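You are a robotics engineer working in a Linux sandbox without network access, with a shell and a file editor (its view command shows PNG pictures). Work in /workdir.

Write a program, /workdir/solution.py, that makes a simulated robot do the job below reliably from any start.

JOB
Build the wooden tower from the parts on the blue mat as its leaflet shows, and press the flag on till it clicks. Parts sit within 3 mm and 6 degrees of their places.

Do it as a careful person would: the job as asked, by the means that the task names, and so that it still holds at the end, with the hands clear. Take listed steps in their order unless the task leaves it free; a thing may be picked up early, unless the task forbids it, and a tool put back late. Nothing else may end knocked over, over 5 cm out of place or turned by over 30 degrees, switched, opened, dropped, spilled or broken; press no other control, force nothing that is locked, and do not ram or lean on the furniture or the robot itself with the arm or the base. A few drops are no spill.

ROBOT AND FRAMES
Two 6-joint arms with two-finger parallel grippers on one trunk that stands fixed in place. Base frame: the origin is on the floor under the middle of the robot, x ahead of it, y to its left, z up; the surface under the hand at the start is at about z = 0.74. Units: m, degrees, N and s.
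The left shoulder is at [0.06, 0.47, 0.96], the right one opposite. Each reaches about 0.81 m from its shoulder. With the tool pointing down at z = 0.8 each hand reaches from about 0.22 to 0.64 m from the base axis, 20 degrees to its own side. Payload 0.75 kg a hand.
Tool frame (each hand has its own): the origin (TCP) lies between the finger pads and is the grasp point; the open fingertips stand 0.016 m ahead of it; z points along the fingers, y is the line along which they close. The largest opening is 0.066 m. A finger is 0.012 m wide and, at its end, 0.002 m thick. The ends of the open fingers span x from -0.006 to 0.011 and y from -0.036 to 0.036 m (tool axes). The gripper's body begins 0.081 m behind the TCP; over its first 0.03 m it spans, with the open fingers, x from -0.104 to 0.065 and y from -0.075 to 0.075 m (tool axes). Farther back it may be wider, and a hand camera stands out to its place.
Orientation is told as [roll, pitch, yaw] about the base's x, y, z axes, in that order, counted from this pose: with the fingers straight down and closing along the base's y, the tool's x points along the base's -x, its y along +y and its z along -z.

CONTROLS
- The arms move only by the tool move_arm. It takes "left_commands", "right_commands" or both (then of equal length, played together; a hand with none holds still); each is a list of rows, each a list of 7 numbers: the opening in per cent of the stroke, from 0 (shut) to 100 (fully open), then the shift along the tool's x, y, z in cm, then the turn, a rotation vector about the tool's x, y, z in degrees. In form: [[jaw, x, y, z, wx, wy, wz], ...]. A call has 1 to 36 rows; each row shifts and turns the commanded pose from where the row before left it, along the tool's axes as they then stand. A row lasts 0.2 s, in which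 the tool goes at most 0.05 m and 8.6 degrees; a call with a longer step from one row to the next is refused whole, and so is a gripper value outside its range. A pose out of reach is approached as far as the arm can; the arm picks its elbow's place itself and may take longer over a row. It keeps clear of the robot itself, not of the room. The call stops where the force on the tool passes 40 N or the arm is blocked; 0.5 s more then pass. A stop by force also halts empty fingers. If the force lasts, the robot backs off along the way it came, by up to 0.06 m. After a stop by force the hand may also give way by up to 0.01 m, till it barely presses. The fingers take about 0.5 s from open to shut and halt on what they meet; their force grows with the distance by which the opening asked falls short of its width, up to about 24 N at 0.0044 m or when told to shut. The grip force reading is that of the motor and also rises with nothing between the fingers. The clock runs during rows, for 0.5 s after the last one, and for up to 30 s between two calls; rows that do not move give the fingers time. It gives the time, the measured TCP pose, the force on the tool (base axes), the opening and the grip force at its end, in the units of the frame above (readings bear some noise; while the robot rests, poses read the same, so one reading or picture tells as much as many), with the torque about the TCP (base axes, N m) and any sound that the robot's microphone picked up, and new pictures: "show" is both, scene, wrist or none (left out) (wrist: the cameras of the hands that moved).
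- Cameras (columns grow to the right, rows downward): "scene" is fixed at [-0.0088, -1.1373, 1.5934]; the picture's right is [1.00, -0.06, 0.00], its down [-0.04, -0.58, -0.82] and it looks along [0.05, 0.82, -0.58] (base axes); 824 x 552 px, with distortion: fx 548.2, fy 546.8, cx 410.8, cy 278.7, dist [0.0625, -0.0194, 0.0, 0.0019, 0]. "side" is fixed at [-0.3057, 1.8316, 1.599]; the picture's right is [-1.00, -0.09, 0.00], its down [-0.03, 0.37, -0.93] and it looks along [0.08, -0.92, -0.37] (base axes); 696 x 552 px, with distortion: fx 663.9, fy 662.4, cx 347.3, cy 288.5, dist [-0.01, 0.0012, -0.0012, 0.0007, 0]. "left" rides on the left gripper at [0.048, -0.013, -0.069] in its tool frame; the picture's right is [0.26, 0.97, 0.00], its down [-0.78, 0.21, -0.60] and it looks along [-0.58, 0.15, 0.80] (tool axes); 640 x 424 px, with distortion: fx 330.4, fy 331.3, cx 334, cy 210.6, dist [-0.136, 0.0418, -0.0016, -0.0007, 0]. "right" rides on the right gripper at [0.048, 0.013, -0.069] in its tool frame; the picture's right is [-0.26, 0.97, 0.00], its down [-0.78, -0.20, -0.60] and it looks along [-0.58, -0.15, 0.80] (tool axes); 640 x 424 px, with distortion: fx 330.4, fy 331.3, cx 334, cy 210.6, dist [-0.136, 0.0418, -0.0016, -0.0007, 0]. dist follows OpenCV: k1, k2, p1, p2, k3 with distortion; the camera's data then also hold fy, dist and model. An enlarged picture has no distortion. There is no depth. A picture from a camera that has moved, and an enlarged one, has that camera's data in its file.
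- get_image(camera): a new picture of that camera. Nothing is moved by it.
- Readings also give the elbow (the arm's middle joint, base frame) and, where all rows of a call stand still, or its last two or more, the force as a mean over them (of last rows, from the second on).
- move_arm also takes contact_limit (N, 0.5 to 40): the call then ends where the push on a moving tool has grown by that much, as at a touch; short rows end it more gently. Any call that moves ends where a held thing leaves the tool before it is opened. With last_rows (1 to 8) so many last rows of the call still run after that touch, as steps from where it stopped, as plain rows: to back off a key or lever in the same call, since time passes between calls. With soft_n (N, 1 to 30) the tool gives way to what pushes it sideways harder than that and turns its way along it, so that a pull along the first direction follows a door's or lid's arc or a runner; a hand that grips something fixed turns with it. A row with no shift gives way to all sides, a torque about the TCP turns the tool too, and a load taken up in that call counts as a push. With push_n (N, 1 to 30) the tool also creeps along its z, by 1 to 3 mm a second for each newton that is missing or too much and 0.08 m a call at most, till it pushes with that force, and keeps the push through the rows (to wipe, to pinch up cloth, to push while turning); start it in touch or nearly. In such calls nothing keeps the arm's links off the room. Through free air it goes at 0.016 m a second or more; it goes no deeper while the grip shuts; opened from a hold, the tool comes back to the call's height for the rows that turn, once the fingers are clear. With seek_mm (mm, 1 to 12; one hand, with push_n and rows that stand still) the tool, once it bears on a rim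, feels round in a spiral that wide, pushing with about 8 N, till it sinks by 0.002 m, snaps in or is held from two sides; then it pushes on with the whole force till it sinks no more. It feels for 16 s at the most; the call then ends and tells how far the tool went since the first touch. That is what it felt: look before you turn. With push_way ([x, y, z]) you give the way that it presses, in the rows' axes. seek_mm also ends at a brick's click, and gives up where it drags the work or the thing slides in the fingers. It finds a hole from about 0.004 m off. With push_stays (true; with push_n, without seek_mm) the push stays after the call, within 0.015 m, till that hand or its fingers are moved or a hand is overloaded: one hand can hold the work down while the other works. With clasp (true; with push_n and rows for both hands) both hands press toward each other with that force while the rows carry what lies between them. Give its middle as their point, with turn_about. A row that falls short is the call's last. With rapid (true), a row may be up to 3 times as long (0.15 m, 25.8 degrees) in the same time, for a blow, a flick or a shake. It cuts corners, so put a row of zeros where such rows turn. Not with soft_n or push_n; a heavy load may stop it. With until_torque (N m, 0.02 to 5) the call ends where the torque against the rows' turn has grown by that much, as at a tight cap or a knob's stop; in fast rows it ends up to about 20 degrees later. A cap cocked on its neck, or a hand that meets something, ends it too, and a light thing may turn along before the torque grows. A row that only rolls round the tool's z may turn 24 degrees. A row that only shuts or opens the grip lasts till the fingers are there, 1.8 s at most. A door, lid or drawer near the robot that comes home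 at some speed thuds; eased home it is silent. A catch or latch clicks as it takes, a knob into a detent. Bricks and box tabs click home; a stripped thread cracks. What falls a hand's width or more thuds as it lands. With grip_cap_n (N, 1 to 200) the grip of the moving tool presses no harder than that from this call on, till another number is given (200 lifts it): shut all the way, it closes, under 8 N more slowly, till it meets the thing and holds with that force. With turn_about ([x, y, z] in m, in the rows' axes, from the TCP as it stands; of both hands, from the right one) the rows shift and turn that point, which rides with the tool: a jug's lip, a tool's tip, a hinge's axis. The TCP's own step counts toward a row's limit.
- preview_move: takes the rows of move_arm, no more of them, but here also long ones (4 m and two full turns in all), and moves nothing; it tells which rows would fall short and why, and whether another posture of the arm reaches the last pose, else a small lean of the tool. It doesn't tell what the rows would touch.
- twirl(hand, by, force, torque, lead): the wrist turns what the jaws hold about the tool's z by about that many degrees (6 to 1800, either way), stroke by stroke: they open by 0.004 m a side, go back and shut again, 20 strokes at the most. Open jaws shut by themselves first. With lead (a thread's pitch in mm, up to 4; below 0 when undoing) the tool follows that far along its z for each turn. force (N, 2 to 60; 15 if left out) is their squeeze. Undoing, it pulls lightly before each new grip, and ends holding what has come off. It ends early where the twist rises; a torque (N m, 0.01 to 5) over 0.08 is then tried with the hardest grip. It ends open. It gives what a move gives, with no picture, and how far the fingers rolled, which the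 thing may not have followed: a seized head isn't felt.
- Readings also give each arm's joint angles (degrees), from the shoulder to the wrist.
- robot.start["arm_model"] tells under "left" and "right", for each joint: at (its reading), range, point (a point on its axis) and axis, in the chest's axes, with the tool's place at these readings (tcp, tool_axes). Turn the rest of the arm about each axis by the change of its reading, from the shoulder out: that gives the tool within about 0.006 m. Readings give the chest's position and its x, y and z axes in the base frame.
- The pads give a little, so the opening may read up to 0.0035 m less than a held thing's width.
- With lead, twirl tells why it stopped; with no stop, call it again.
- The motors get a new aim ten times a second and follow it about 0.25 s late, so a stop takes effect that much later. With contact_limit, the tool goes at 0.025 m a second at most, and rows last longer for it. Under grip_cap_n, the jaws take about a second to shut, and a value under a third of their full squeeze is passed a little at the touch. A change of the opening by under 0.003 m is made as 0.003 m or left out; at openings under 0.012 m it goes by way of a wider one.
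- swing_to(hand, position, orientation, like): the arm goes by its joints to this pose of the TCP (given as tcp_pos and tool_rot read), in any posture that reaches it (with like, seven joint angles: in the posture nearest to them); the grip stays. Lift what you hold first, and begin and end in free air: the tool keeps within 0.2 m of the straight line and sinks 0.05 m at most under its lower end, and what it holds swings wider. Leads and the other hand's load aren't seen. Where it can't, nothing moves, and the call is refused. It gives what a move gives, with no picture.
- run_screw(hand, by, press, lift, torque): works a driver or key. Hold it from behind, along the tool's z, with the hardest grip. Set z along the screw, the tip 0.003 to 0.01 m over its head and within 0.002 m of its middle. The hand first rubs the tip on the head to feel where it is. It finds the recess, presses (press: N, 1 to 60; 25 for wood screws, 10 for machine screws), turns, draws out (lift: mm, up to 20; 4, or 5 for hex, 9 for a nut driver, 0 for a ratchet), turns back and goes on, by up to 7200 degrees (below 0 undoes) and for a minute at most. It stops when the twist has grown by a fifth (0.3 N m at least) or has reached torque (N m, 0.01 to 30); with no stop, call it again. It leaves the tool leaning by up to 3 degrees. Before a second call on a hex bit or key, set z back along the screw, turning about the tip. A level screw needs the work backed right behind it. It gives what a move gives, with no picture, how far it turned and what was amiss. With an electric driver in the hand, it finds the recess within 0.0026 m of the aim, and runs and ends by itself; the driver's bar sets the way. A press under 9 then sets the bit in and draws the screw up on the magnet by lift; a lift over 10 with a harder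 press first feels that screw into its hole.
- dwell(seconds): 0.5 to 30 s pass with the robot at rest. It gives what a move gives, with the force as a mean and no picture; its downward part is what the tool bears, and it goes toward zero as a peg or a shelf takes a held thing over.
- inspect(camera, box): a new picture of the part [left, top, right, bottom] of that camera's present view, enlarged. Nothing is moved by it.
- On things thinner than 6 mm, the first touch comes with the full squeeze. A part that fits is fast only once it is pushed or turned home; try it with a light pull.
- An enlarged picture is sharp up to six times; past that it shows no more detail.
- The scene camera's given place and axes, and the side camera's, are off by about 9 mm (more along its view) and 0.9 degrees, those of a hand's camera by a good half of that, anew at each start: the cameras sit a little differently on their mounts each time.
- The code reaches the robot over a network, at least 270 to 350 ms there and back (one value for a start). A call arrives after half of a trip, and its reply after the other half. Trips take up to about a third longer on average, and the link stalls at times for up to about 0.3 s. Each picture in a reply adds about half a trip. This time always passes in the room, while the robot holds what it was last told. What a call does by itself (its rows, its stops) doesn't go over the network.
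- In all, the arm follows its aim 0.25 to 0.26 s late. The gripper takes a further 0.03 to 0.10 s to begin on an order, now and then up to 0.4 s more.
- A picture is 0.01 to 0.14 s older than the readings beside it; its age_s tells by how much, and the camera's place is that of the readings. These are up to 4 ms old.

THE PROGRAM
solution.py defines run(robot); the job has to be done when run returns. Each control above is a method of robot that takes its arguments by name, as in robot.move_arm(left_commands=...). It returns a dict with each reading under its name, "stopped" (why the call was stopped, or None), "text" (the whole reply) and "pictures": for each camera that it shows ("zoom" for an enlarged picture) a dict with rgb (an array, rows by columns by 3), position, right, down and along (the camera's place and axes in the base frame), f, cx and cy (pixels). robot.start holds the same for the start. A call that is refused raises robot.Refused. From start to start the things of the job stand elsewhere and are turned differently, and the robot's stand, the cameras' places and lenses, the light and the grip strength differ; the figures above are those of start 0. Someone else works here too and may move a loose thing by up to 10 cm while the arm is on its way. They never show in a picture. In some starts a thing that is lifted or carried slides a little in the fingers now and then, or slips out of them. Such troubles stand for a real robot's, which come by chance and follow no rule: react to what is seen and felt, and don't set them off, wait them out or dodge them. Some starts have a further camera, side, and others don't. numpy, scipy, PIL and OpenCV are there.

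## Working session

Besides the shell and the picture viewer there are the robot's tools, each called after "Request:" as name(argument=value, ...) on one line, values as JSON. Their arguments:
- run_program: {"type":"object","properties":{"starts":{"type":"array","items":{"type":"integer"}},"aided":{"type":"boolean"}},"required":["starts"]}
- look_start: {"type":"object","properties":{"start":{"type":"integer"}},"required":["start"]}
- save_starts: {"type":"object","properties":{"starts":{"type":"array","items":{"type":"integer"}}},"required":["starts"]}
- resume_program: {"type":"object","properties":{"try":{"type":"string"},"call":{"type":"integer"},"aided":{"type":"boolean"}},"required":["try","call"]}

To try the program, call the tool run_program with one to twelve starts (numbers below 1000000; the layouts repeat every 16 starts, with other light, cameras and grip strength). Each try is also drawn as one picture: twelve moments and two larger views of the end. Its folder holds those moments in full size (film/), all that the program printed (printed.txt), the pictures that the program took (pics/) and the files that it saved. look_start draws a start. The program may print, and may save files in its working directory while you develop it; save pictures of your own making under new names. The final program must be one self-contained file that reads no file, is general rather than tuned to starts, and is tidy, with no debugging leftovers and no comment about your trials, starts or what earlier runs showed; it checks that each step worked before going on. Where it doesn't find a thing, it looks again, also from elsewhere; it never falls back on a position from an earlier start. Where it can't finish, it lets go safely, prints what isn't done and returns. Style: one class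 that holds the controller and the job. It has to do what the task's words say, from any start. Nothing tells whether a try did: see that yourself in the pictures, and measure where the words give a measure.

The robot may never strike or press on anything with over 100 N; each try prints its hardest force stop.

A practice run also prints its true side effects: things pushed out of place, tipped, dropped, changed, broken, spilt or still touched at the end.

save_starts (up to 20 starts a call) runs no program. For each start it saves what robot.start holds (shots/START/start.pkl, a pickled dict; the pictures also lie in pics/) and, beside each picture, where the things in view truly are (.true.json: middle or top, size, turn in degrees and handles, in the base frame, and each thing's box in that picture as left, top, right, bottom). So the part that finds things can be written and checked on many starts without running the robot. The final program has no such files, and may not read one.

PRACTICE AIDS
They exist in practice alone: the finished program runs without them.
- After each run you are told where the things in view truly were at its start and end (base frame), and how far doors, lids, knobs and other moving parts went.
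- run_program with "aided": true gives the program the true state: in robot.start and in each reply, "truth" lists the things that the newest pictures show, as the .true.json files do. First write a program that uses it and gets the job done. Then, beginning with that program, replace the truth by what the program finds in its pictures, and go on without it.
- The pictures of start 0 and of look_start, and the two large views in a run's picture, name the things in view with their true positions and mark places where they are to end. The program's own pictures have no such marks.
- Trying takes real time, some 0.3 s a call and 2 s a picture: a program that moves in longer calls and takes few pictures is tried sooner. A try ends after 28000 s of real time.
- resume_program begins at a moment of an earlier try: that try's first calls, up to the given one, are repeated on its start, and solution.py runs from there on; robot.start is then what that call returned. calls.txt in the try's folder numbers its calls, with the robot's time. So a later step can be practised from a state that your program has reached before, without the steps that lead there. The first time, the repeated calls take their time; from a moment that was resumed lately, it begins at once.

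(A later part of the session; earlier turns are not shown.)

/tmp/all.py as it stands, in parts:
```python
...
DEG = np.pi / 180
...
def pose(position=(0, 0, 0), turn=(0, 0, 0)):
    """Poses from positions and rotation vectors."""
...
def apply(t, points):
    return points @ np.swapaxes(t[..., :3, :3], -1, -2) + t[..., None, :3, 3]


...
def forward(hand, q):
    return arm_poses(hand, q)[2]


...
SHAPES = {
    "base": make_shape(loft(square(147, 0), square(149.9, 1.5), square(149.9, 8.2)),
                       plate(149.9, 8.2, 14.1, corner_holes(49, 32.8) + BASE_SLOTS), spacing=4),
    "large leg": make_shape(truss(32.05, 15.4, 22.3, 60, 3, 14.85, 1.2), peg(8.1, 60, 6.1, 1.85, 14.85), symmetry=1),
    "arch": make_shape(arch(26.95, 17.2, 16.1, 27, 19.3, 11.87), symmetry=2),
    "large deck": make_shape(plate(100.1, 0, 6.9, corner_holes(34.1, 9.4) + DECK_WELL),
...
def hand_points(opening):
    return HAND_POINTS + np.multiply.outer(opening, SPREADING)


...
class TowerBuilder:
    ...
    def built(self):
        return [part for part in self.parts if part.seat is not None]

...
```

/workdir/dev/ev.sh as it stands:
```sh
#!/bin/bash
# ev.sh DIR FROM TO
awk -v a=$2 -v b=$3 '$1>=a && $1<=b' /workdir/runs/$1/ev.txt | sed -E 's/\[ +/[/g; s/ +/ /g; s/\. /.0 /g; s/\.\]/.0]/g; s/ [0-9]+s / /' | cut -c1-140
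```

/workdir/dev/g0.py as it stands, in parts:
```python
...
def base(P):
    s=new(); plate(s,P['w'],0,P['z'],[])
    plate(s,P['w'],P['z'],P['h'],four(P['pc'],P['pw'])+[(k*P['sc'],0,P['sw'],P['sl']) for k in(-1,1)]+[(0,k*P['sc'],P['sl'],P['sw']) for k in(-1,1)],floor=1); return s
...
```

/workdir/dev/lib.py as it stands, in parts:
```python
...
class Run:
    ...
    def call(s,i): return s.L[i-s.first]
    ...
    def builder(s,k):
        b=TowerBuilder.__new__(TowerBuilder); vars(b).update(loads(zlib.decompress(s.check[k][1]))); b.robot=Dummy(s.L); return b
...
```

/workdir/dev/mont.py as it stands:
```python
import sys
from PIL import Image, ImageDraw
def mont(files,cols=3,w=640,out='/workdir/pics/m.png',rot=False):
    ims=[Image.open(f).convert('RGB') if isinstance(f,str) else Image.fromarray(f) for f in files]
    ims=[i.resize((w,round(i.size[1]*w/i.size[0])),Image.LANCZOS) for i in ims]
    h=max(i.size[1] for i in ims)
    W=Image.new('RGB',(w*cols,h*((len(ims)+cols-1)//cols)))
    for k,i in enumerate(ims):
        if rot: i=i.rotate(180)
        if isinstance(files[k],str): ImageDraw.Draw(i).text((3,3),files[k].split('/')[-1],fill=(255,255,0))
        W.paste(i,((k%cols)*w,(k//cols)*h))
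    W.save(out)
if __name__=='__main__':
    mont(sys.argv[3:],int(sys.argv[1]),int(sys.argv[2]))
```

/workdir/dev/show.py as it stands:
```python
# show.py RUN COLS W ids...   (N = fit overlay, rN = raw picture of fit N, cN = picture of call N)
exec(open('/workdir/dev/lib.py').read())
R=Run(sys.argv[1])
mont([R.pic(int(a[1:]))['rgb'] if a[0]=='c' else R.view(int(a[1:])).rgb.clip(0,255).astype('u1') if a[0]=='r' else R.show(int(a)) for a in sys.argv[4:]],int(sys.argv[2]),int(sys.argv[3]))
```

View /workdir/pics/m.png

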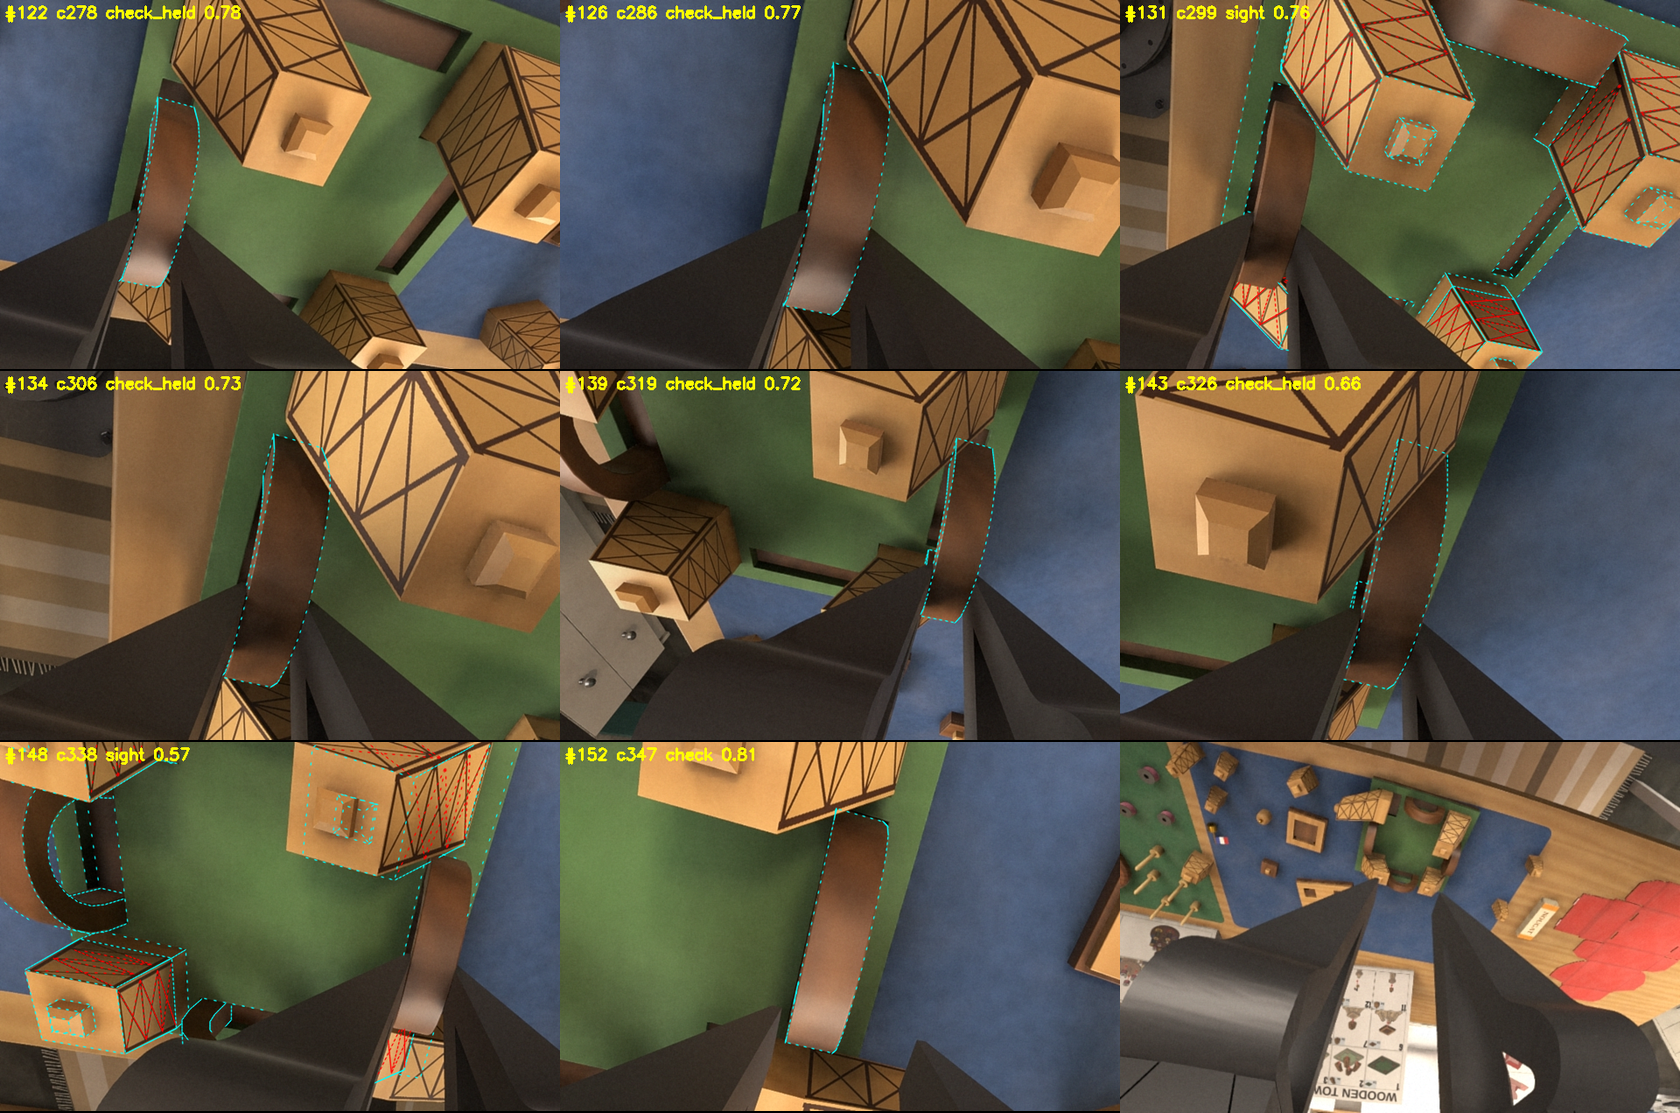

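```bash
cd /workdir; python3 dev/show.py 21.21 2 840 c306 c309 c319 c326; cat > /tmp/a.py <<'E'
exec(open('/workdir/dev/lib.py').read())
R=Run('21.21')
for i in range(296,322):
    n,kw,r=R.call(i); print(i,n,r.get('time'),r.get('left_tcp_pos'),r.get('left_tool_rot'),r.get('left_wrist_force'),r.get('heard'), [(t['name'][:9],np.round(np.array(t.get('middle') or t.get('top'))*1000).tolist()) for t in r.get('truth',[]) if 'large leg' in t['name']] if r.get('truth') else '')
E
python3 /tmp/a.py | cut -c1-250
```

```text
296 move_arm 735.7 [0.4205, 0.1577, 0.7922] [-2.5, 0.0, 79.2] [-2.3, 1.2, 1.0] None []
297 move_arm 741.7 [0.3832, 0.0758, 0.8933] [-0.2, -2.2, -6.5] [-5.4, 6.6, 0.2] None []
298 move_arm 747.2 [0.3227, 0.0026, 0.8251] [2.0, -0.3, -92.8] [-0.8, 0.4, 2.8] None []
299 inspect None None None None None []
300 move_arm 750.4 [0.3227, 0.0019, 0.8287] [2.7, -0.3, -92.3] [9.3, -14.0, -2.6] None []
301 move_arm 752.0 [0.322, 0.0028, 0.8167] [2.3, -0.1, -91.9] [-0.5, 1.0, 2.4] None []
302 move_arm 753.5 [0.3232, 0.0036, 0.811] [2.5, -0.4, -91.9] [1.1, -1.7, 3.5] None []
303 move_arm 755.0 [0.3225, 0.0036, 0.8114] [2.4, -0.4, -91.9] [7.0, -12.4, -4.1] None []
304 move_arm 756.8 [0.3217, 0.0036, 0.8044] [2.5, -0.3, -91.8] [0.8, -0.4, 5.4] None []
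305 move_arm 758.7 [0.3216, 0.0033, 0.7998] [2.6, -0.4, -91.9] [-0.3, -0.7, 5.7] None []
306 inspect None None None None None []
307 move_arm 761.5 [0.3219, 0.0023, 0.7996] [2.8, -0.7, -91.9] [4.4, -8.2, -0.1] None []
308 move_arm 763.5 [0.3222, 0.0017, 0.8361] [2.7, -0.6, -91.8] [0.4, 0.7, -4.6] None []
309 inspect None None None None None []
310 move_arm 771.2 [0.3495, 0.2504, 0.8248] [-0.3, -7.9, -169.7] [1.0, -1.8, 3.7] None []
311 inspect None None None None None []
312 move_arm 773.5 [0.353, 0.2464, 0.827] [0.0, -8.0, -169.4] [-7.1, 5.5, 0.5] None []
313 inspect None None None None None []
314 move_arm 776.2 [0.3491, 0.2468, 0.8019] [-0.2, -8.2, -169.4] [1.9, -0.4, 2.8] None []
315 move_arm 777.9 [0.3462, 0.2446, 0.79] [-0.2, -8.1, -169.5] [2.2, -1.2, 3.4] None []
316 move_arm 779.3 [0.3471, 0.2446, 0.7908] [-0.2, -8.2, -169.5] [-4.1, 1.9, -2.5] None []
317 move_arm 780.8 [0.3477, 0.2442, 0.7914] [-0.2, -8.2, -169.5] [-1.2, 0.0, 0.5] None []
318 move_arm 787.4 [0.4434, 0.0003, 0.8235] [2.0, -10.0, -91.9] [-5.9, 5.8, 2.1] None []
319 inspect None None None None None []
320 move_arm 790.5 [0.4416, -0.0023, 0.8284] [3.5, -10.1, -92.2] [13.9, -16.2, -3.3] None []
321 move_arm 792.2 [0.4414, -0.0015, 0.8165] [3.3, -10.0, -92.0] [2.4, -2.2, 2.8] None []
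```

View /workdir/pics/m.png

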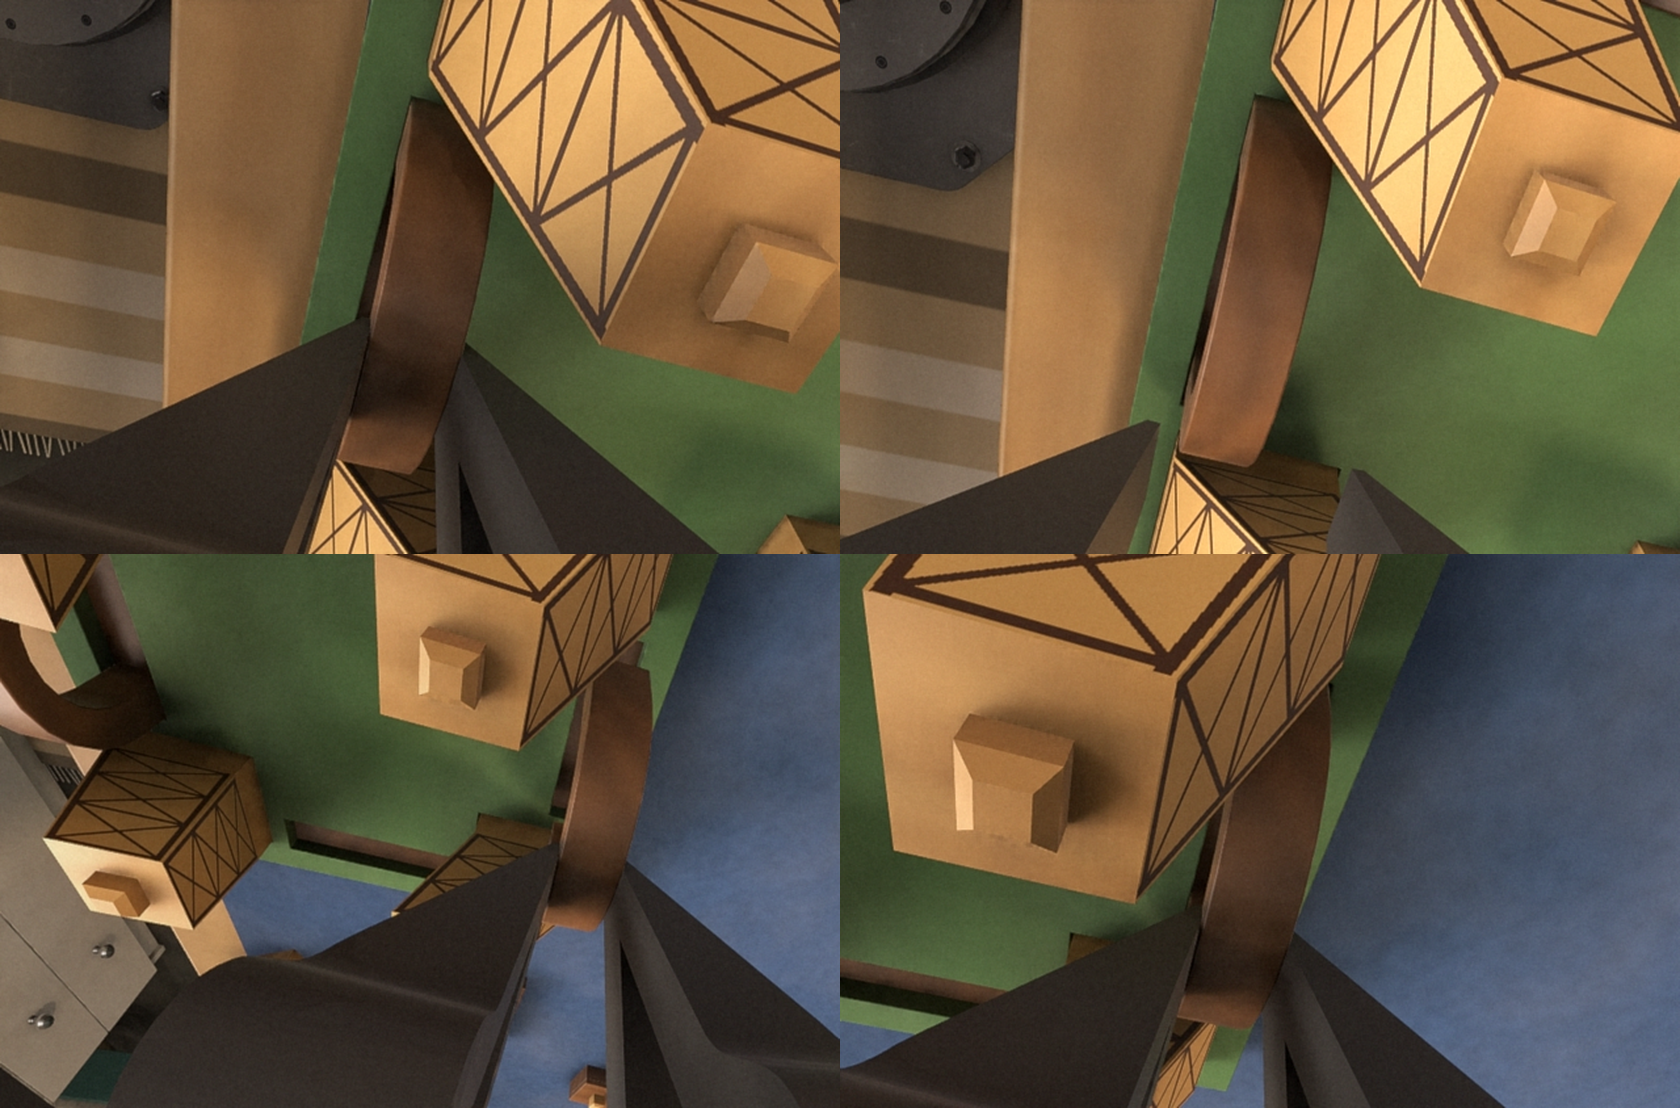

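```bash
cd /workdir; python3 dev/show.py 21.21 2 840 c329 148 c344 c347; cat > /tmp/a.py <<'E'
exec(open('/workdir/dev/lib.py').read())
R=Run('21.21')
for i in range(325,358):
    n,kw,r=R.call(i); print(i,n,r.get('time'),r.get('left_tcp_pos'),r.get('left_tool_rot'),r.get('left_wrist_force'),r.get('heard'),r.get('right_tcp_pos') if i>346 else '')
E
python3 /tmp/a.py | cut -c1-250; cat runs/021_start21/printed.txt | tail -30 | cut -c1-250
```

```text
325 move_arm 801.9 [0.4412, -0.0007, 0.7999] [3.3, -10.0, -92.1] [-12.0, 13.9, 3.0] None 
326 inspect None None None None None 
327 move_arm 804.3 [0.4414, -0.0008, 0.7974] [3.2, -9.9, -92.1] [-11.9, 13.7, 2.4] None 
328 move_arm 806.4 [0.44, 0.0057, 0.8347] [3.3, -10.0, -92.1] [12.5, -15.3, -3.8] None 
329 inspect None None None None None 
330 move_arm 813.6 [0.4701, 0.133, 0.8288] [0.2, 12.0, 178.7] [0.9, -1.4, 2.8] None 
331 inspect None None None None None 
332 move_arm 816.2 [0.4744, 0.1321, 0.8058] [0.2, 12.1, 178.8] [-9.1, 7.2, 2.6] None 
333 move_arm 818.1 [0.4769, 0.13, 0.7957] [0.6, 12.6, 178.6] [-3.8, 3.1, 3.1] None 
334 move_arm 819.6 [0.4744, 0.1343, 0.792] [-0.3, 12.2, 178.6] [2.0, -1.6, 2.0] None 
335 move_arm 821.0 [0.4751, 0.1332, 0.7938] [-0.1, 12.1, 178.8] [-8.4, 8.1, 2.1] None 
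336 move_arm 822.5 [0.4751, 0.1327, 0.7938] [0.0, 12.0, 178.4] [-5.7, 5.9, 3.0] None 
337 move_arm 829.1 [0.3739, -0.0567, 0.8253] [0.6, 12.1, 178.2] [1.9, -3.3, 3.3] None 
338 inspect None None None None None 
339 move_arm 832.3 [0.3737, -0.0588, 0.8274] [-1.2, 11.6, 177.9] [-8.8, 18.8, 0.8] None 
340 move_arm 834.0 [0.3729, -0.0589, 0.8197] [-1.2, 11.8, 177.9] [11.8, -22.0, -3.3] None 
341 move_arm 835.6 [0.3725, -0.0587, 0.8113] [-1.2, 11.8, 178.0] [0.4, -2.4, 4.0] None 
342 move_arm 837.5 [0.3718, -0.0586, 0.802] [-1.3, 11.6, 177.9] [-3.3, 6.8, 3.7] None 
343 move_arm 839.2 [0.3729, -0.0588, 0.8012] [-1.1, 11.8, 178.0] [-1.7, -0.3, 8.1] None 
344 inspect None None None None None 
345 move_arm 841.6 [0.3728, -0.0581, 0.7966] [-1.4, 11.7, 177.9] [-0.1, -0.1, 3.9] None 
346 move_arm 843.6 [0.3682, -0.0612, 0.8395] [-0.6, 12.0, 178.0] [2.4, -4.8, -3.0] None 
347 inspect None None None None None None
348 move_arm 849.9 [0.4613, 0.1795, 0.9887] [-2.7, 8.6, -111.7] [13.0, -10.4, 3.3] None [0.35, -0.4689, 1.078]
349 move_arm 855.0 [0.3604, 0.4711, 1.0752] [1.7, -1.5, 0.2] [9.0, -0.4, 4.2] None [0.35, -0.4689, 1.078]
350 move_arm 859.9 [0.3599, 0.4713, 1.0749] [1.7, -1.4, 0.2] [6.5, -0.8, 2.8] None [0.5107, -0.3847, 0.9714]
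351 move_arm 864.7 [0.3596, 0.4714, 1.0746] [1.7, -1.4, 0.3] [5.7, 0.2, 2.2] None [0.5908, -0.2565, 0.7935]
352 inspect None None None None None None
353 move_arm 867.8 [0.3594, 0.4715, 1.0745] [1.7, -1.4, 0.3] [4.7, -0.7, 1.2] None [0.5961, -0.2587, 0.7699]
354 move_arm 869.5 [0.3594, 0.4715, 1.0745] [1.7, -1.4, 0.3] [4.3, -1.4, 2.8] None [0.5983, -0.2583, 0.7582]
355 move_arm 870.9 [0.3593, 0.4715, 1.0745] [1.7, -1.4, 0.3] [3.4, -0.1, 0.9] None [0.6008, -0.2576, 0.7587]
356 move_arm 876.1 [0.3591, 0.4716, 1.0745] [1.7, -1.4, 0.3] [3.9, 0.2, 1.4] None [0.4294, -0.0288, 0.8518]
357 inspect None None None None None None
Setback: the tower is not where it was
Setback: the tower is not where it was
Setback: stopped in row 5 (right hand): the force on the tool passed its limit at 40 N (the readings are from after the stop); the commanded pose is now the measured one
Setback: the dome is not where it was
Setback: the fingers have missed the dome
Setback: the dome is not where it was
Setback: the fingers have missed the dome
Setback: the fingers have missed the dome
Setback: the fingers have missed the dome
Setback: the fingers have missed the dome
Setback: the fingers have missed the dome
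Stopped: the fingers have missed the dome
Not in the tower: dome, flag
real 2014 s, 673 calls
```

View /workdir/pics/m.png

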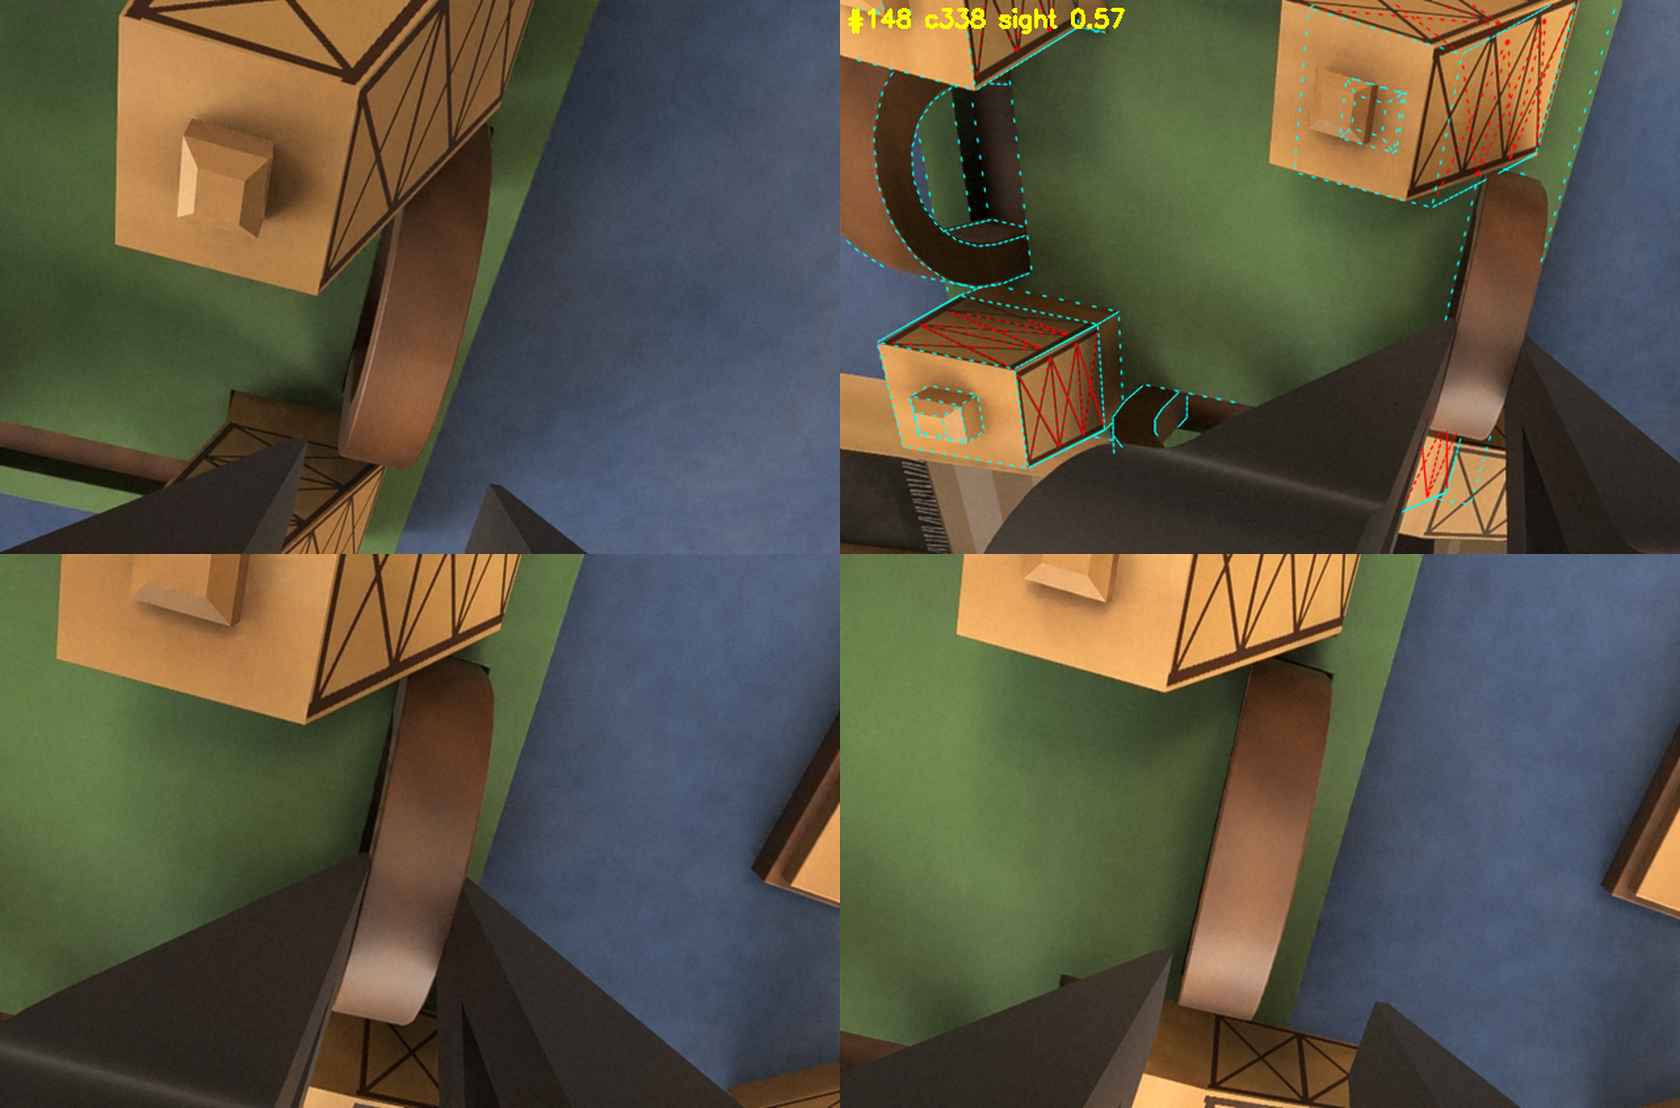

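```bash
cd /workdir; cat > /tmp/a.py <<'E'
exec(open('/workdir/dev/lib.py').read())
R=Run('21.21'); b=R.builder(13); b2=R.builder(14)
arm=b2.arms['left']
from scipy.spatial import cKDTree
legs=[apply(b.base.pose@p.seat,p.shape.points) for p in b.built() if p.name=='large leg']
print([l.mean(0).round() for l in legs])
for h,q0,path,aim,q,n in R.moves:
    if n in(330,337):
        print('call',n,len(path))
        for qq in np.r_[[q0],path]:
            T=forward(h,qq+arm.error); pts=apply(T,hand_points(22 if n==330 else 12))
            if n==337: pts=np.r_[pts,apply(T@arm.in_hand,SHAPES['arch'].points)]
            print(T[:3,3].round(),(qq/DEG).round(),[round(cKDTree(l).query(pts)[0].min()) for l in legs])
print(np.round(R.call(337)[1]['left_commands'],1)[-8:])
E
python3 /tmp/a.py | cut -c1-250
```

```text
[array([339., -32., 780.]), array([427.,  51., 780.]), array([425., -35., 780.]), array([341.,  53., 780.])]
call 330 21
[441.  12. 835.] [-49.  52.  50.  -5.  68.  44.] [70, 17, 26, 66]
[441.  12. 848.] [-49.  51.  49.  -5.  70.  44.] [76, 27, 34, 72]
[441.  12. 848.] [-49.  51.  49.  -5.  70.  44.] [76, 27, 34, 72]
[442.  14. 848.] [-49.  51.  50.  -4.  70.  46.] [78, 25, 36, 73]
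[444.  18. 848.] [-49.  51.  51.  -4.  69.  48.] [80, 24, 39, 74]
[445.  22. 848.] [-49.  50.  52.  -3.  69.  52.] [83, 23, 43, 76]
[448.  28. 848.] [-48.  49.  53.  -3.  68.  56.] [88, 24, 49, 77]
[451.  36. 848.] [-48.  48.  55.  -2.  67.  62.] [94, 25, 58, 79]
[454.  45. 848.] [-47.  47.  57.  -1.  66.  68.] [103, 27, 68, 81]
[457.  56. 848.] [-47.  46.  60.   0.  65.  76.] [114, 30, 78, 84]
[460.  68. 848.] [-46.  44.  62.   2.  64.  85.] [123, 37, 88, 89]
[463.  80. 848.] [-45.  43.  65.   3.  63.  93.] [124, 48, 97, 97]
[465.  92. 848.] [-45.  42.  68.   4.  62. 102.] [124, 57, 105, 107]
[467. 104. 848.] [-44.  40.  70.   6.  60. 110.] [126, 62, 113, 111]
[468. 114. 848.] [-44.  39.  73.   7.  59. 116.] [133, 68, 119, 110]
[469. 122. 848.] [-43.  38.  74.   7.  59. 122.] [141, 72, 120, 110]
[469. 129. 848.] [-43.  37.  76.   8.  58. 126.] [140, 76, 122, 112]
[469. 133. 848.] [-43.  37.  77.   9.  58. 130.] [140, 79, 124, 115]
[469. 137. 848.] [-42.  36.  78.   9.  57. 132.] [139, 81, 125, 119]
[469. 140. 848.] [-42.  36.  78.   9.  57. 134.] [140, 84, 127, 117]
[469. 140. 848.] [-42.  36.  78.   9.  57. 134.] [140, 84, 127, 117]
[469. 140. 828.] [-42.  38.  79.  10.  54. 134.] [126, 72, 112, 100]
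call 337 24
[475. 140. 793.] [-42.  42.  79.  10.  50. 134.] [109, 44, 89, 78]
[475. 140. 816.] [-42.  40.  78.  10.  53. 134.] [121, 61, 103, 93]
[475. 140. 838.] [-42.  38.  77.  10.  56. 135.] [135, 66, 119, 111]
[475. 140. 861.] [-42.  36.  76.   9.  59. 135.] [151, 75, 137, 121]
[475. 140. 883.] [-42.  34.  74.   9.  63. 136.] [168, 86, 153, 124]
[475. 140. 906.] [-42.  33.  72.   9.  66. 136.] [182, 96, 158, 131]
[475. 140. 928.] [-42.  32.  70.   9.  70. 137.] [189, 109, 166, 141]
[475. 140. 951.] [-42.  31.  67.   9.  73. 137.] [198, 125, 177, 153]
[475. 140. 973.] [-42.  30.  63.   8.  77. 138.] [210, 142, 189, 168]
[475. 140. 973.] [-42.  30.  63.   8.  77. 138.] [210, 142, 189, 168]
[471. 130. 970.] [-43.  32.  61.   9.  79. 137.] [199, 133, 179, 159]
[463. 114. 963.] [-45.  35.  58.   9.  81. 135.] [181, 118, 162, 142]
[448.  88. 951.] [-48.  39.  52.   9.  85. 133.] [151, 95, 136, 116]
[425.  58. 935.] [-52.  45.  45.  10.  90. 130.] [113, 72, 105, 86]
[397.  32. 918.] [-56.  50.  38.  10.  95. 126.] [78, 50, 73, 59]
[374.  14. 904.] [-60.  55.  32.  10.  99. 124.] [56, 42, 53, 45]
[358.   4. 896.] [-61.  57.  29.  11. 101. 122.] [44, 43, 46, 41]
[349.  -1. 891.] [-63.  59.  27.  11. 103. 122.] [35, 47, 46, 36]
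[349.  -1. 891.] [-63.  59.  27.  11. 103. 122.] [35, 47, 46, 36]
[351.  -5. 869.] [-63.  61.  27.  11. 101. 121.] [18, 37, 33, 25]
[352.  -8. 846.] [-63.  63.  27.  10.  99. 121.] [8, 36, 26, 26]
[357. -17. 835.] [-63.  64.  27.  10.  95. 120.] [1, 43, 19, 38]
[375. -49. 873.] [-63.  60.  27.  10.  87. 119.] [16, 77, 16, 78]
[375. -50. 850.] [-63.  60.  32.  10.  82. 118.] [5, 77, 4, 77]
[375. -50. 826.] [-63.  61.  35.  10.  78. 118.] [1, 72, 1, 68]
[[ 0.  -0.   0.8  2.2 -0.   0.   0.1]
 [ 0.   0.4  1.1  0.9 -2.3  1.3 -0.4]
 [ 0.   1.3  1.3 -3.1 -6.2  3.5 -1.2]
 [ 0.   1.5  1.5 -3.1 -6.3  3.5 -1.2]
 [ 0.  -0.5 -0.2  2.6  0.4  0.1  0.3]
 [ 0.  -0.6 -0.2  2.2  0.8 -0.5  0.2]
 [ 0.  -0.6 -0.3  2.2  0.8 -0.5  0.2]
 [ 0.  -0.   0.   0.   0.   0.  -0. ]]
```

```bash
cd /workdir; grep -n "RAISE\|!!" runs/021_start27/ev.txt | cut -c1-150; grep "CHECKPOINT" runs/021_start27/ev.txt | tail -22 | tr '\n' ';'
```

```text
78:159 407s    RAISE RuntimeError('the base is not where it was')
712:605 1454s   !! ['heard: thud, thud, thud'] None
718:608 1461s  RAISE RuntimeError('the dome does not go in')
749:629 1518s  RAISE RuntimeError("the dome's hole does not show")
786:655 1594s   RAISE RuntimeError('the tower is not where it was')
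834:686 1702s   RAISE RuntimeError('the tower is not where it was')
882:715 1794s   RAISE RuntimeError('the tower is not where it was')
916:737 1861s  !! [] stopped in row 1 (right hand): the force on the tool passed its limit at 59 N (the readings are from after the stop); the command
917:737 1861s  RAISE RuntimeError('stopped in row 1 (right hand): the force on the tool passed its limit at 59 N (the readings are from after the stop
923:741 1872s   RAISE RuntimeError('the dome is not where it was')
947:761 1932s    RAISE RuntimeError('the dome is not where it was')
962:778 1965s  RAISE RuntimeError('the fingers have missed the dome')
968:781 1982s   RAISE RuntimeError('the dome is not where it was')
496 1174s CHECKPOINT 23 built 16;522 1232s CHECKPOINT 24 built 17;543 1274s CHECKPOINT 25 built 18;609 1463s CHECKPOINT 26 built 18;616 1478s CHECKPOINT 27 built 18;630 1519s CHECKPOINT 28 built 18;637 1533s CHECKPOINT 29 built 18;656 1600s CHECKPOINT 30 built 18;663 1613s CHECKPOINT 31 built 18;666 1627s CHECKPOINT 32 built 18;687 1705s CHECKPOINT 33 built 18;695 1723s CHECKPOINT 34 built 18;698 1735s CHECKPOINT 35 built 18;716 1799s CHECKPOINT 36 built 18;724 1818s CHECKPOINT 37 built 18;727 1829s CHECKPOINT 38 built 18;738 1863s CHECKPOINT 39 built 18;742 1875s CHECKPOINT 40 built 18;745 1878s CHECKPOINT 41 built 18;762 1935s CHECKPOINT 42 built 18;768 1938s CHECKPOINT 43 built 18;779 1967s CHECKPOINT 44 built 18;
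```

```bash
cd /workdir; for s in 17 19 31 20 22 24 29 30; do echo == $s; grep "RAISE\|!!" runs/021_start$s/ev.txt | cut -c1-150; done
```

```text
== 17
151 419s   !! [] stopped in row 8 (left hand): the held thing left the tool; the commanded pose is now the measured one
151 419s   RAISE RuntimeError('stopped in row 8 (left hand): the held thing left the tool; the commanded pose is now the measured one')
239 870s  RAISE LookupError('a large leg is nowhere to be seen')
== 19
279 705s   RAISE RuntimeError('the large leg is not where it was')
== 31
233 561s  RAISE RuntimeError('the fingers have missed the large leg')
236 569s   RAISE RuntimeError('the large leg is not where it was')
== 20
== 22
154 617s  RAISE LookupError('a large leg is nowhere to be seen')
== 24
190 493s   RAISE RuntimeError('the large leg is not where it was')
283 725s  RAISE RuntimeError('the arch has not stayed in its seat')
327 837s  RAISE RuntimeError('the arch has not stayed in its seat')
658 1628s   !! ['heard: snap'] None
== 29
125 321s   RAISE RuntimeError('the middle shaft is not where it was')
333 803s   !! [] stopped in row 9 (right hand): the held thing left the tool; the commanded pose is now the measured one
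333 803s   RAISE RuntimeError('stopped in row 9 (right hand): the held thing left the tool; the commanded pose is now the measured one')
484 1170s  RAISE RuntimeError('the small leg does not go in')
575 1384s   !! ['heard: thud'] stopped in row 8 (right hand): the held thing left the tool; the commanded pose is now the measured one
575 1384s   RAISE RuntimeError('stopped in row 8 (right hand): the held thing left the tool; the commanded pose is now the measured one')
773 1878s   !! ['heard: snap'] None
== 30
347 797s   RAISE RuntimeError('the large deck is not where it was')
572 1304s  RAISE RuntimeError("the dome's hole does not show")
629 1442s   !! ['heard: snap'] None
```

```bash
cd /workdir; dev/ev.sh 021_start27 543 612 | cut -c1-125
```

```text
543 #228 check search cabin sc 0.81 seen 0.88 [-1.1 -0.3 0.4 -0.4 2.8 0.3]
543 CHECKPOINT 25 built 18
543 pick right dome at [324.0 -104.0] tilt 20 effort 2.4
545 mv miss [0.9 1.7 0.5 -0.1 -0.2 -0.1] F [0.3, 1.3, 4.3] w 29.1
546 #229 check search dome sc 0.84 seen 0.94 [0.8 1.2 0.9 -0.2 0.1 0.0 ]
547 mv miss [2.9 4.3 1.9 0.3 -0.6 0.1] F [-4.4, -5.9, 2.6] w 29.1
548 mv miss [1.2 1.7 0.1 0.2 -0.5 -0.4] F [0.4, 1.2, 3.5] w 29.1
549 mv miss [1.3 0.8 -0.1 -0.0 -0.5 -0.4] F [0.4, 3.2, -4.3] w 29.1
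550 find_hole right
554 #230 find_hole search dome sc 0.48 seen 0.90 [0.4 1.2 -0.1 -0.8 0.4 0.6]
554 #231 find_hole fit dome sc 0.86 seen 0.90 [-0.0 0.6 -0.0 -0.2 13.8 0.2]
554 #232 find_hole fit dome sc 0.65 seen 0.90 [-0.1 0.7 -0.0 -0.3 11.6 -0.1]
554 #233 find_hole fit dome sc 0.58 seen 0.90 [-0.1 0.7 -0.0 -0.2 -0.1 -0.1]
554 #234 find_hole fit dome sc 0.62 seen 1.00 [-0.1 0.7 -0.0 -0.0 -9.2 -0.2]
554 #235 find_hole fit dome sc 0.86 seen 0.90 [-0.0 0.6 -0.0 0.2 -14.5 0.0 ]
554 #236 find_hole fit dome sc 0.86 seen 0.90 [-0.0 0.6 -0.0 -0.0 -0.4 0.1]
555 seat right dome 
555 sight right dome [0.0 0.0 254.0] y0.0
558 #237 check_held search dome sc 0.73 seen 0.87 [-0.0 -0.7 0.4 -0.3 -0.1 -0.1]
558 #238 check_held search dome sc 0.73 seen 0.87 [-0.1 -0.7 0.4 -0.3 -0.1 -0.1]
558 #239 sight search base sc 0.71 seen 0.34 [-1.8 1.0 -1.2 0.0 -0.2 0.0 ]
558 #240 sight search cabin sc 0.78 seen 0.95 [-0.2 -0.3 0.4 -0.0 0.0 -0.4]
558 -> [381.2 10.2 993.2] y-2.1
558 insert right [381.2 10.2 993.2] y-2.1 7
559 mv miss [-1.6 -1.9 -1.5 -0.0 -0.1 -0.3] F [-4.0, -9.8, -2.1] w 17.7
560 mv miss [-1.0 -2.0 -2.2 -0.1 -0.2 -0.1] F [-7.2, -15.1, -4.1] w 17.7
561 mv miss [-1.1 -2.2 0.8 0.3 -0.3 -0.6] F [-1.6, -4.3, 1.7] w 17.7
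562 mv miss [-1.0 -2.8 -1.8 -0.4 -0.0 -0.3] F [-1.4, -1.5, 1.2] w 17.7
563 mv miss [-0.5 -2.5 2.5 0.1 -0.3 0.1] F [7.0, 14.8, 1.8] w 17.7
564 mv miss [-0.0 -2.3 -2.2 -0.2 -0.4 -0.6] F [1.1, 3.3, 3.7] w 17.7
565 mv miss [-0.7 -4.9 10.4 0.3 -0.8 -0.4] F [-4.9, -9.0, -3.6] w 17.7
566 mv miss [0.5 -2.9 -3.4 -0.7 -0.3 -1.0 ] F [-4.7, -10.3, -1.5] w 17.7
567 mv miss [0.2 -3.0 -6.6 -1.2 0.1 0.2] F [3.0, 7.1, 2.9] w 17.7
567 -> True
568 #241 check_held search dome sc 0.76 seen 0.87 [-0.1 -0.0 0.1 0.1 0.0 0.2]
568 #242 check_held search dome sc 0.76 seen 0.87 [-0.1 -0.0 0.1 0.0 0.0 0.3]
569 sight right dome [0.0 0.0 254.0] y0.0
571 #243 check_held search dome sc 0.77 seen 0.86 [-0.1 -0.0 0.1 0.2 0.0 0.0 ]
571 #244 check_held search dome sc 0.77 seen 0.86 [-0.1 -0.0 0.1 0.2 0.0 -0.0 ]
571 #245 sight search base sc 0.69 seen 0.21 [-1.1 0.1 -0.5 0.2 0.3 -0.2]
571 #246 sight search cabin sc 0.80 seen 0.83 [0.1 -0.0 0.1 -0.1 0.1 -1.6]
571 -> [382.3 9.8 993.6] y-2.3
571 insert right [382.3 9.8 993.6] y-2.3 7
572 mv miss [-1.5 -2.8 -2.7 -0.9 -0.0 0.0 ] F [-5.4, -11.5, -2.2] w 17.7
573 mv miss [-0.6 -1.7 -9.1 -1.1 0.2 -0.4] F [3.6, 7.8, 1.7] w 17.7
574 mv miss [-0.6 -3.4 1.7 -0.4 -0.2 0.6] F [7.6, 15.6, 2.3] w 17.7
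575 mv miss [-0.9 -3.2 -9.4 -1.3 0.4 -0.3] F [-4.4, -8.2, -3.5] w 17.7
576 mv miss [0.2 -3.2 0.6 -0.4 -0.4 -0.3] F [6.6, 13.9, 2.2] w 17.7
577 mv miss [-1.0 -4.3 -5.0 -1.1 0.1 -0.5] F [-6.7, -13.8, -3.6] w 17.7
578 mv miss [-1.1 -4.8 2.8 -0.8 -0.0 0.1] F [-3.0, -3.8, -3.5] w 17.7
579 mv miss [-1.9 -5.0 -5.0 -1.3 0.4 -0.3] F [-6.6, -12.7, -2.4] w 17.7
580 mv miss [-0.9 -4.6 -11.7 -1.9 0.4 -0.4] F [5.3, 9.8, 2.2] w 17.7
580 -> True
581 #247 check_held search dome sc 0.76 seen 0.87 [0.1 0.0 -0.1 -0.2 -0.0 0.0 ]
581 #248 check_held search dome sc 0.76 seen 0.87 [0.1 0.0 -0.2 -0.2 -0.0 0.0 ]
582 sight right dome [0.0 0.0 254.0] y0.0
584 #249 check_held search dome sc 0.74 seen 0.86 [-0.1 -0.0 0.1 0.2 0.0 -0.1]
584 #250 check_held search dome sc 0.74 seen 0.86 [-0.1 -0.0 0.1 0.2 0.0 -0.2]
584 #251 sight search base sc 0.70 seen 0.21 [0.2 -0.7 -0.0 -0.0 0.4 -0.1]
584 #252 sight search cabin sc 0.80 seen 0.91 [0.0 0.1 -0.1 -0.0 -0.0 -0.9]
584 -> [382.9 10.2 993.9] y-2.4
584 insert right [382.9 10.2 993.9] y-2.4 7
585 mv miss [-0.1 -4.6 -5.8 -1.3 0.3 0.2] F [-4.3, -8.2, -2.6] w 17.7
586 mv miss [-1.5 -5.4 -5.8 -1.5 0.5 -0.5] F [-5.7, -13.6, -3.4] w 17.7
587 mv miss [-0.8 -4.1 -7.8 -1.2 0.3 -0.5] F [1.9, 6.1, 3.1] w 17.7
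588 mv miss [-1.2 -5.4 -2.4 -1.2 0.3 0.1] F [0.3, 0.1, -4.2] w 17.7
589 mv miss [-1.1 -5.7 3.6 -0.5 -0.2 -0.4] F [5.8, 11.8, 3.4] w 17.7
590 mv miss [-0.9 -5.2 -7.6 -1.7 0.4 -0.7] F [-5.5, -12.8, -3.1] w 17.7
591 mv miss [-1.7 -7.0 4.5 -1.0 -0.0 -0.1] F [-3.7, -6.8, -3.7] w 17.7
592 mv miss [-0.6 -6.6 -13.2 -2.4 0.4 -0.6] F [-1.3, -3.7, -1.7] w 17.7
593 mv miss [-2.0 -7.0 4.8 -0.8 -0.2 -0.7] F [-3.8, -9.4, -4.0] w 17.7
593 -> True
594 #253 check_held search dome sc 0.75 seen 0.87 [0.1 0.0 -0.1 -0.2 0.0 0.0 ]
594 #254 check_held search dome sc 0.75 seen 0.87 [0.1 0.0 -0.1 -0.3 0.0 0.1]
595 sight right dome [0.0 0.0 254.0] y0.0
597 #255 check_held search dome sc 0.74 seen 0.87 [-0.0 -0.0 0.1 -0.0 -0.1 0.1]
597 #256 check_held search dome sc 0.74 seen 0.87 [-0.0 -0.0 0.1 -0.0 -0.1 0.2]
597 #257 sight search base sc 0.65 seen 0.22 [0.5 0.2 -1.3 -0.1 0.1 0.2]
597 #258 sight search cabin sc 0.65 seen 0.95 [0.8 0.1 0.2 0.1 0.3 -7.9]
597 -> [383.1 10.9 992.9] y-2.2
597 insert right [383.1 10.9 992.9] y-2.2 7
598 mv miss [-0.9 -4.9 -8.4 -2.0 0.4 0.1] F [-0.2, 1.1, 1.1] w 17.7
599 mv miss [-1.4 -5.8 -2.2 -1.0 0.1 -0.3] F [6.9, 16.5, 3.3] w 17.7
600 mv miss [-1.1 -4.9 -11.9 -2.1 0.7 -0.2] F [5.0, 8.1, 3.2] w 17.7
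601 mv miss [-1.4 -6.2 -1.7 -1.1 0.2 -0.2] F [7.5, 16.4, 3.1] w 17.7
602 mv miss [-2.0 -7.5 6.6 -0.9 -0.3 -0.5] F [-3.4, -9.7, -2.9] w 17.7
603 mv miss [-1.5 -7.5 -8.9 -2.3 0.4 -0.4] F [-1.3, -2.2, 0.9] w 17.7
604 mv miss [-2.0 -6.2 -3.2 -1.5 0.3 -0.2] F [6.8, 17.1, 3.8] w 17.7
605 !! ['heard: thud, thud, thud'] None
605 mv miss [-1.7 -6.6 -14.2 -2.6 0.8 -0.0 ] F [4.7, 10.5, 3.2] w 17.7
606 mv miss [-2.0 -8.0 -2.7 -2.1 0.5 0.0 ] F [2.5, 4.6, -1.5] w 17.7
606 -> True
607 #259 check_held search dome sc 0.72 seen 0.87 [-0.0 -0.0 0.0 0.2 -0.1 0.0 ]
607 #260 check_held search dome sc 0.73 seen 0.86 [-0.1 -0.1 0.1 0.4 -0.3 -0.1]
608 RAISE RuntimeError('the dome does not go in')
608 back_off
609 CHECKPOINT 26 built 18
609 put_aside right
609 set_down right [390.0 -200.0 740.0] y-20.0
610 mv miss [2.5 -1.6 -5.3 -2.4 0.9 0.7] F [1.0, 0.8, 2.3] w 17.7
611 #261 check_held search dome sc 0.84 seen 0.87 [0.1 0.0 -0.1 -0.1 0.2 -0.0 ]
611 #262 check_held search dome sc 0.84 seen 0.87 [0.1 0.0 -0.1 -0.1 0.2 -0.0 ]
612 mv miss [5.8 2.7 5.2 -1.2 -0.1 0.9] F [0.8, 1.6, 2.2] w 17.7
```

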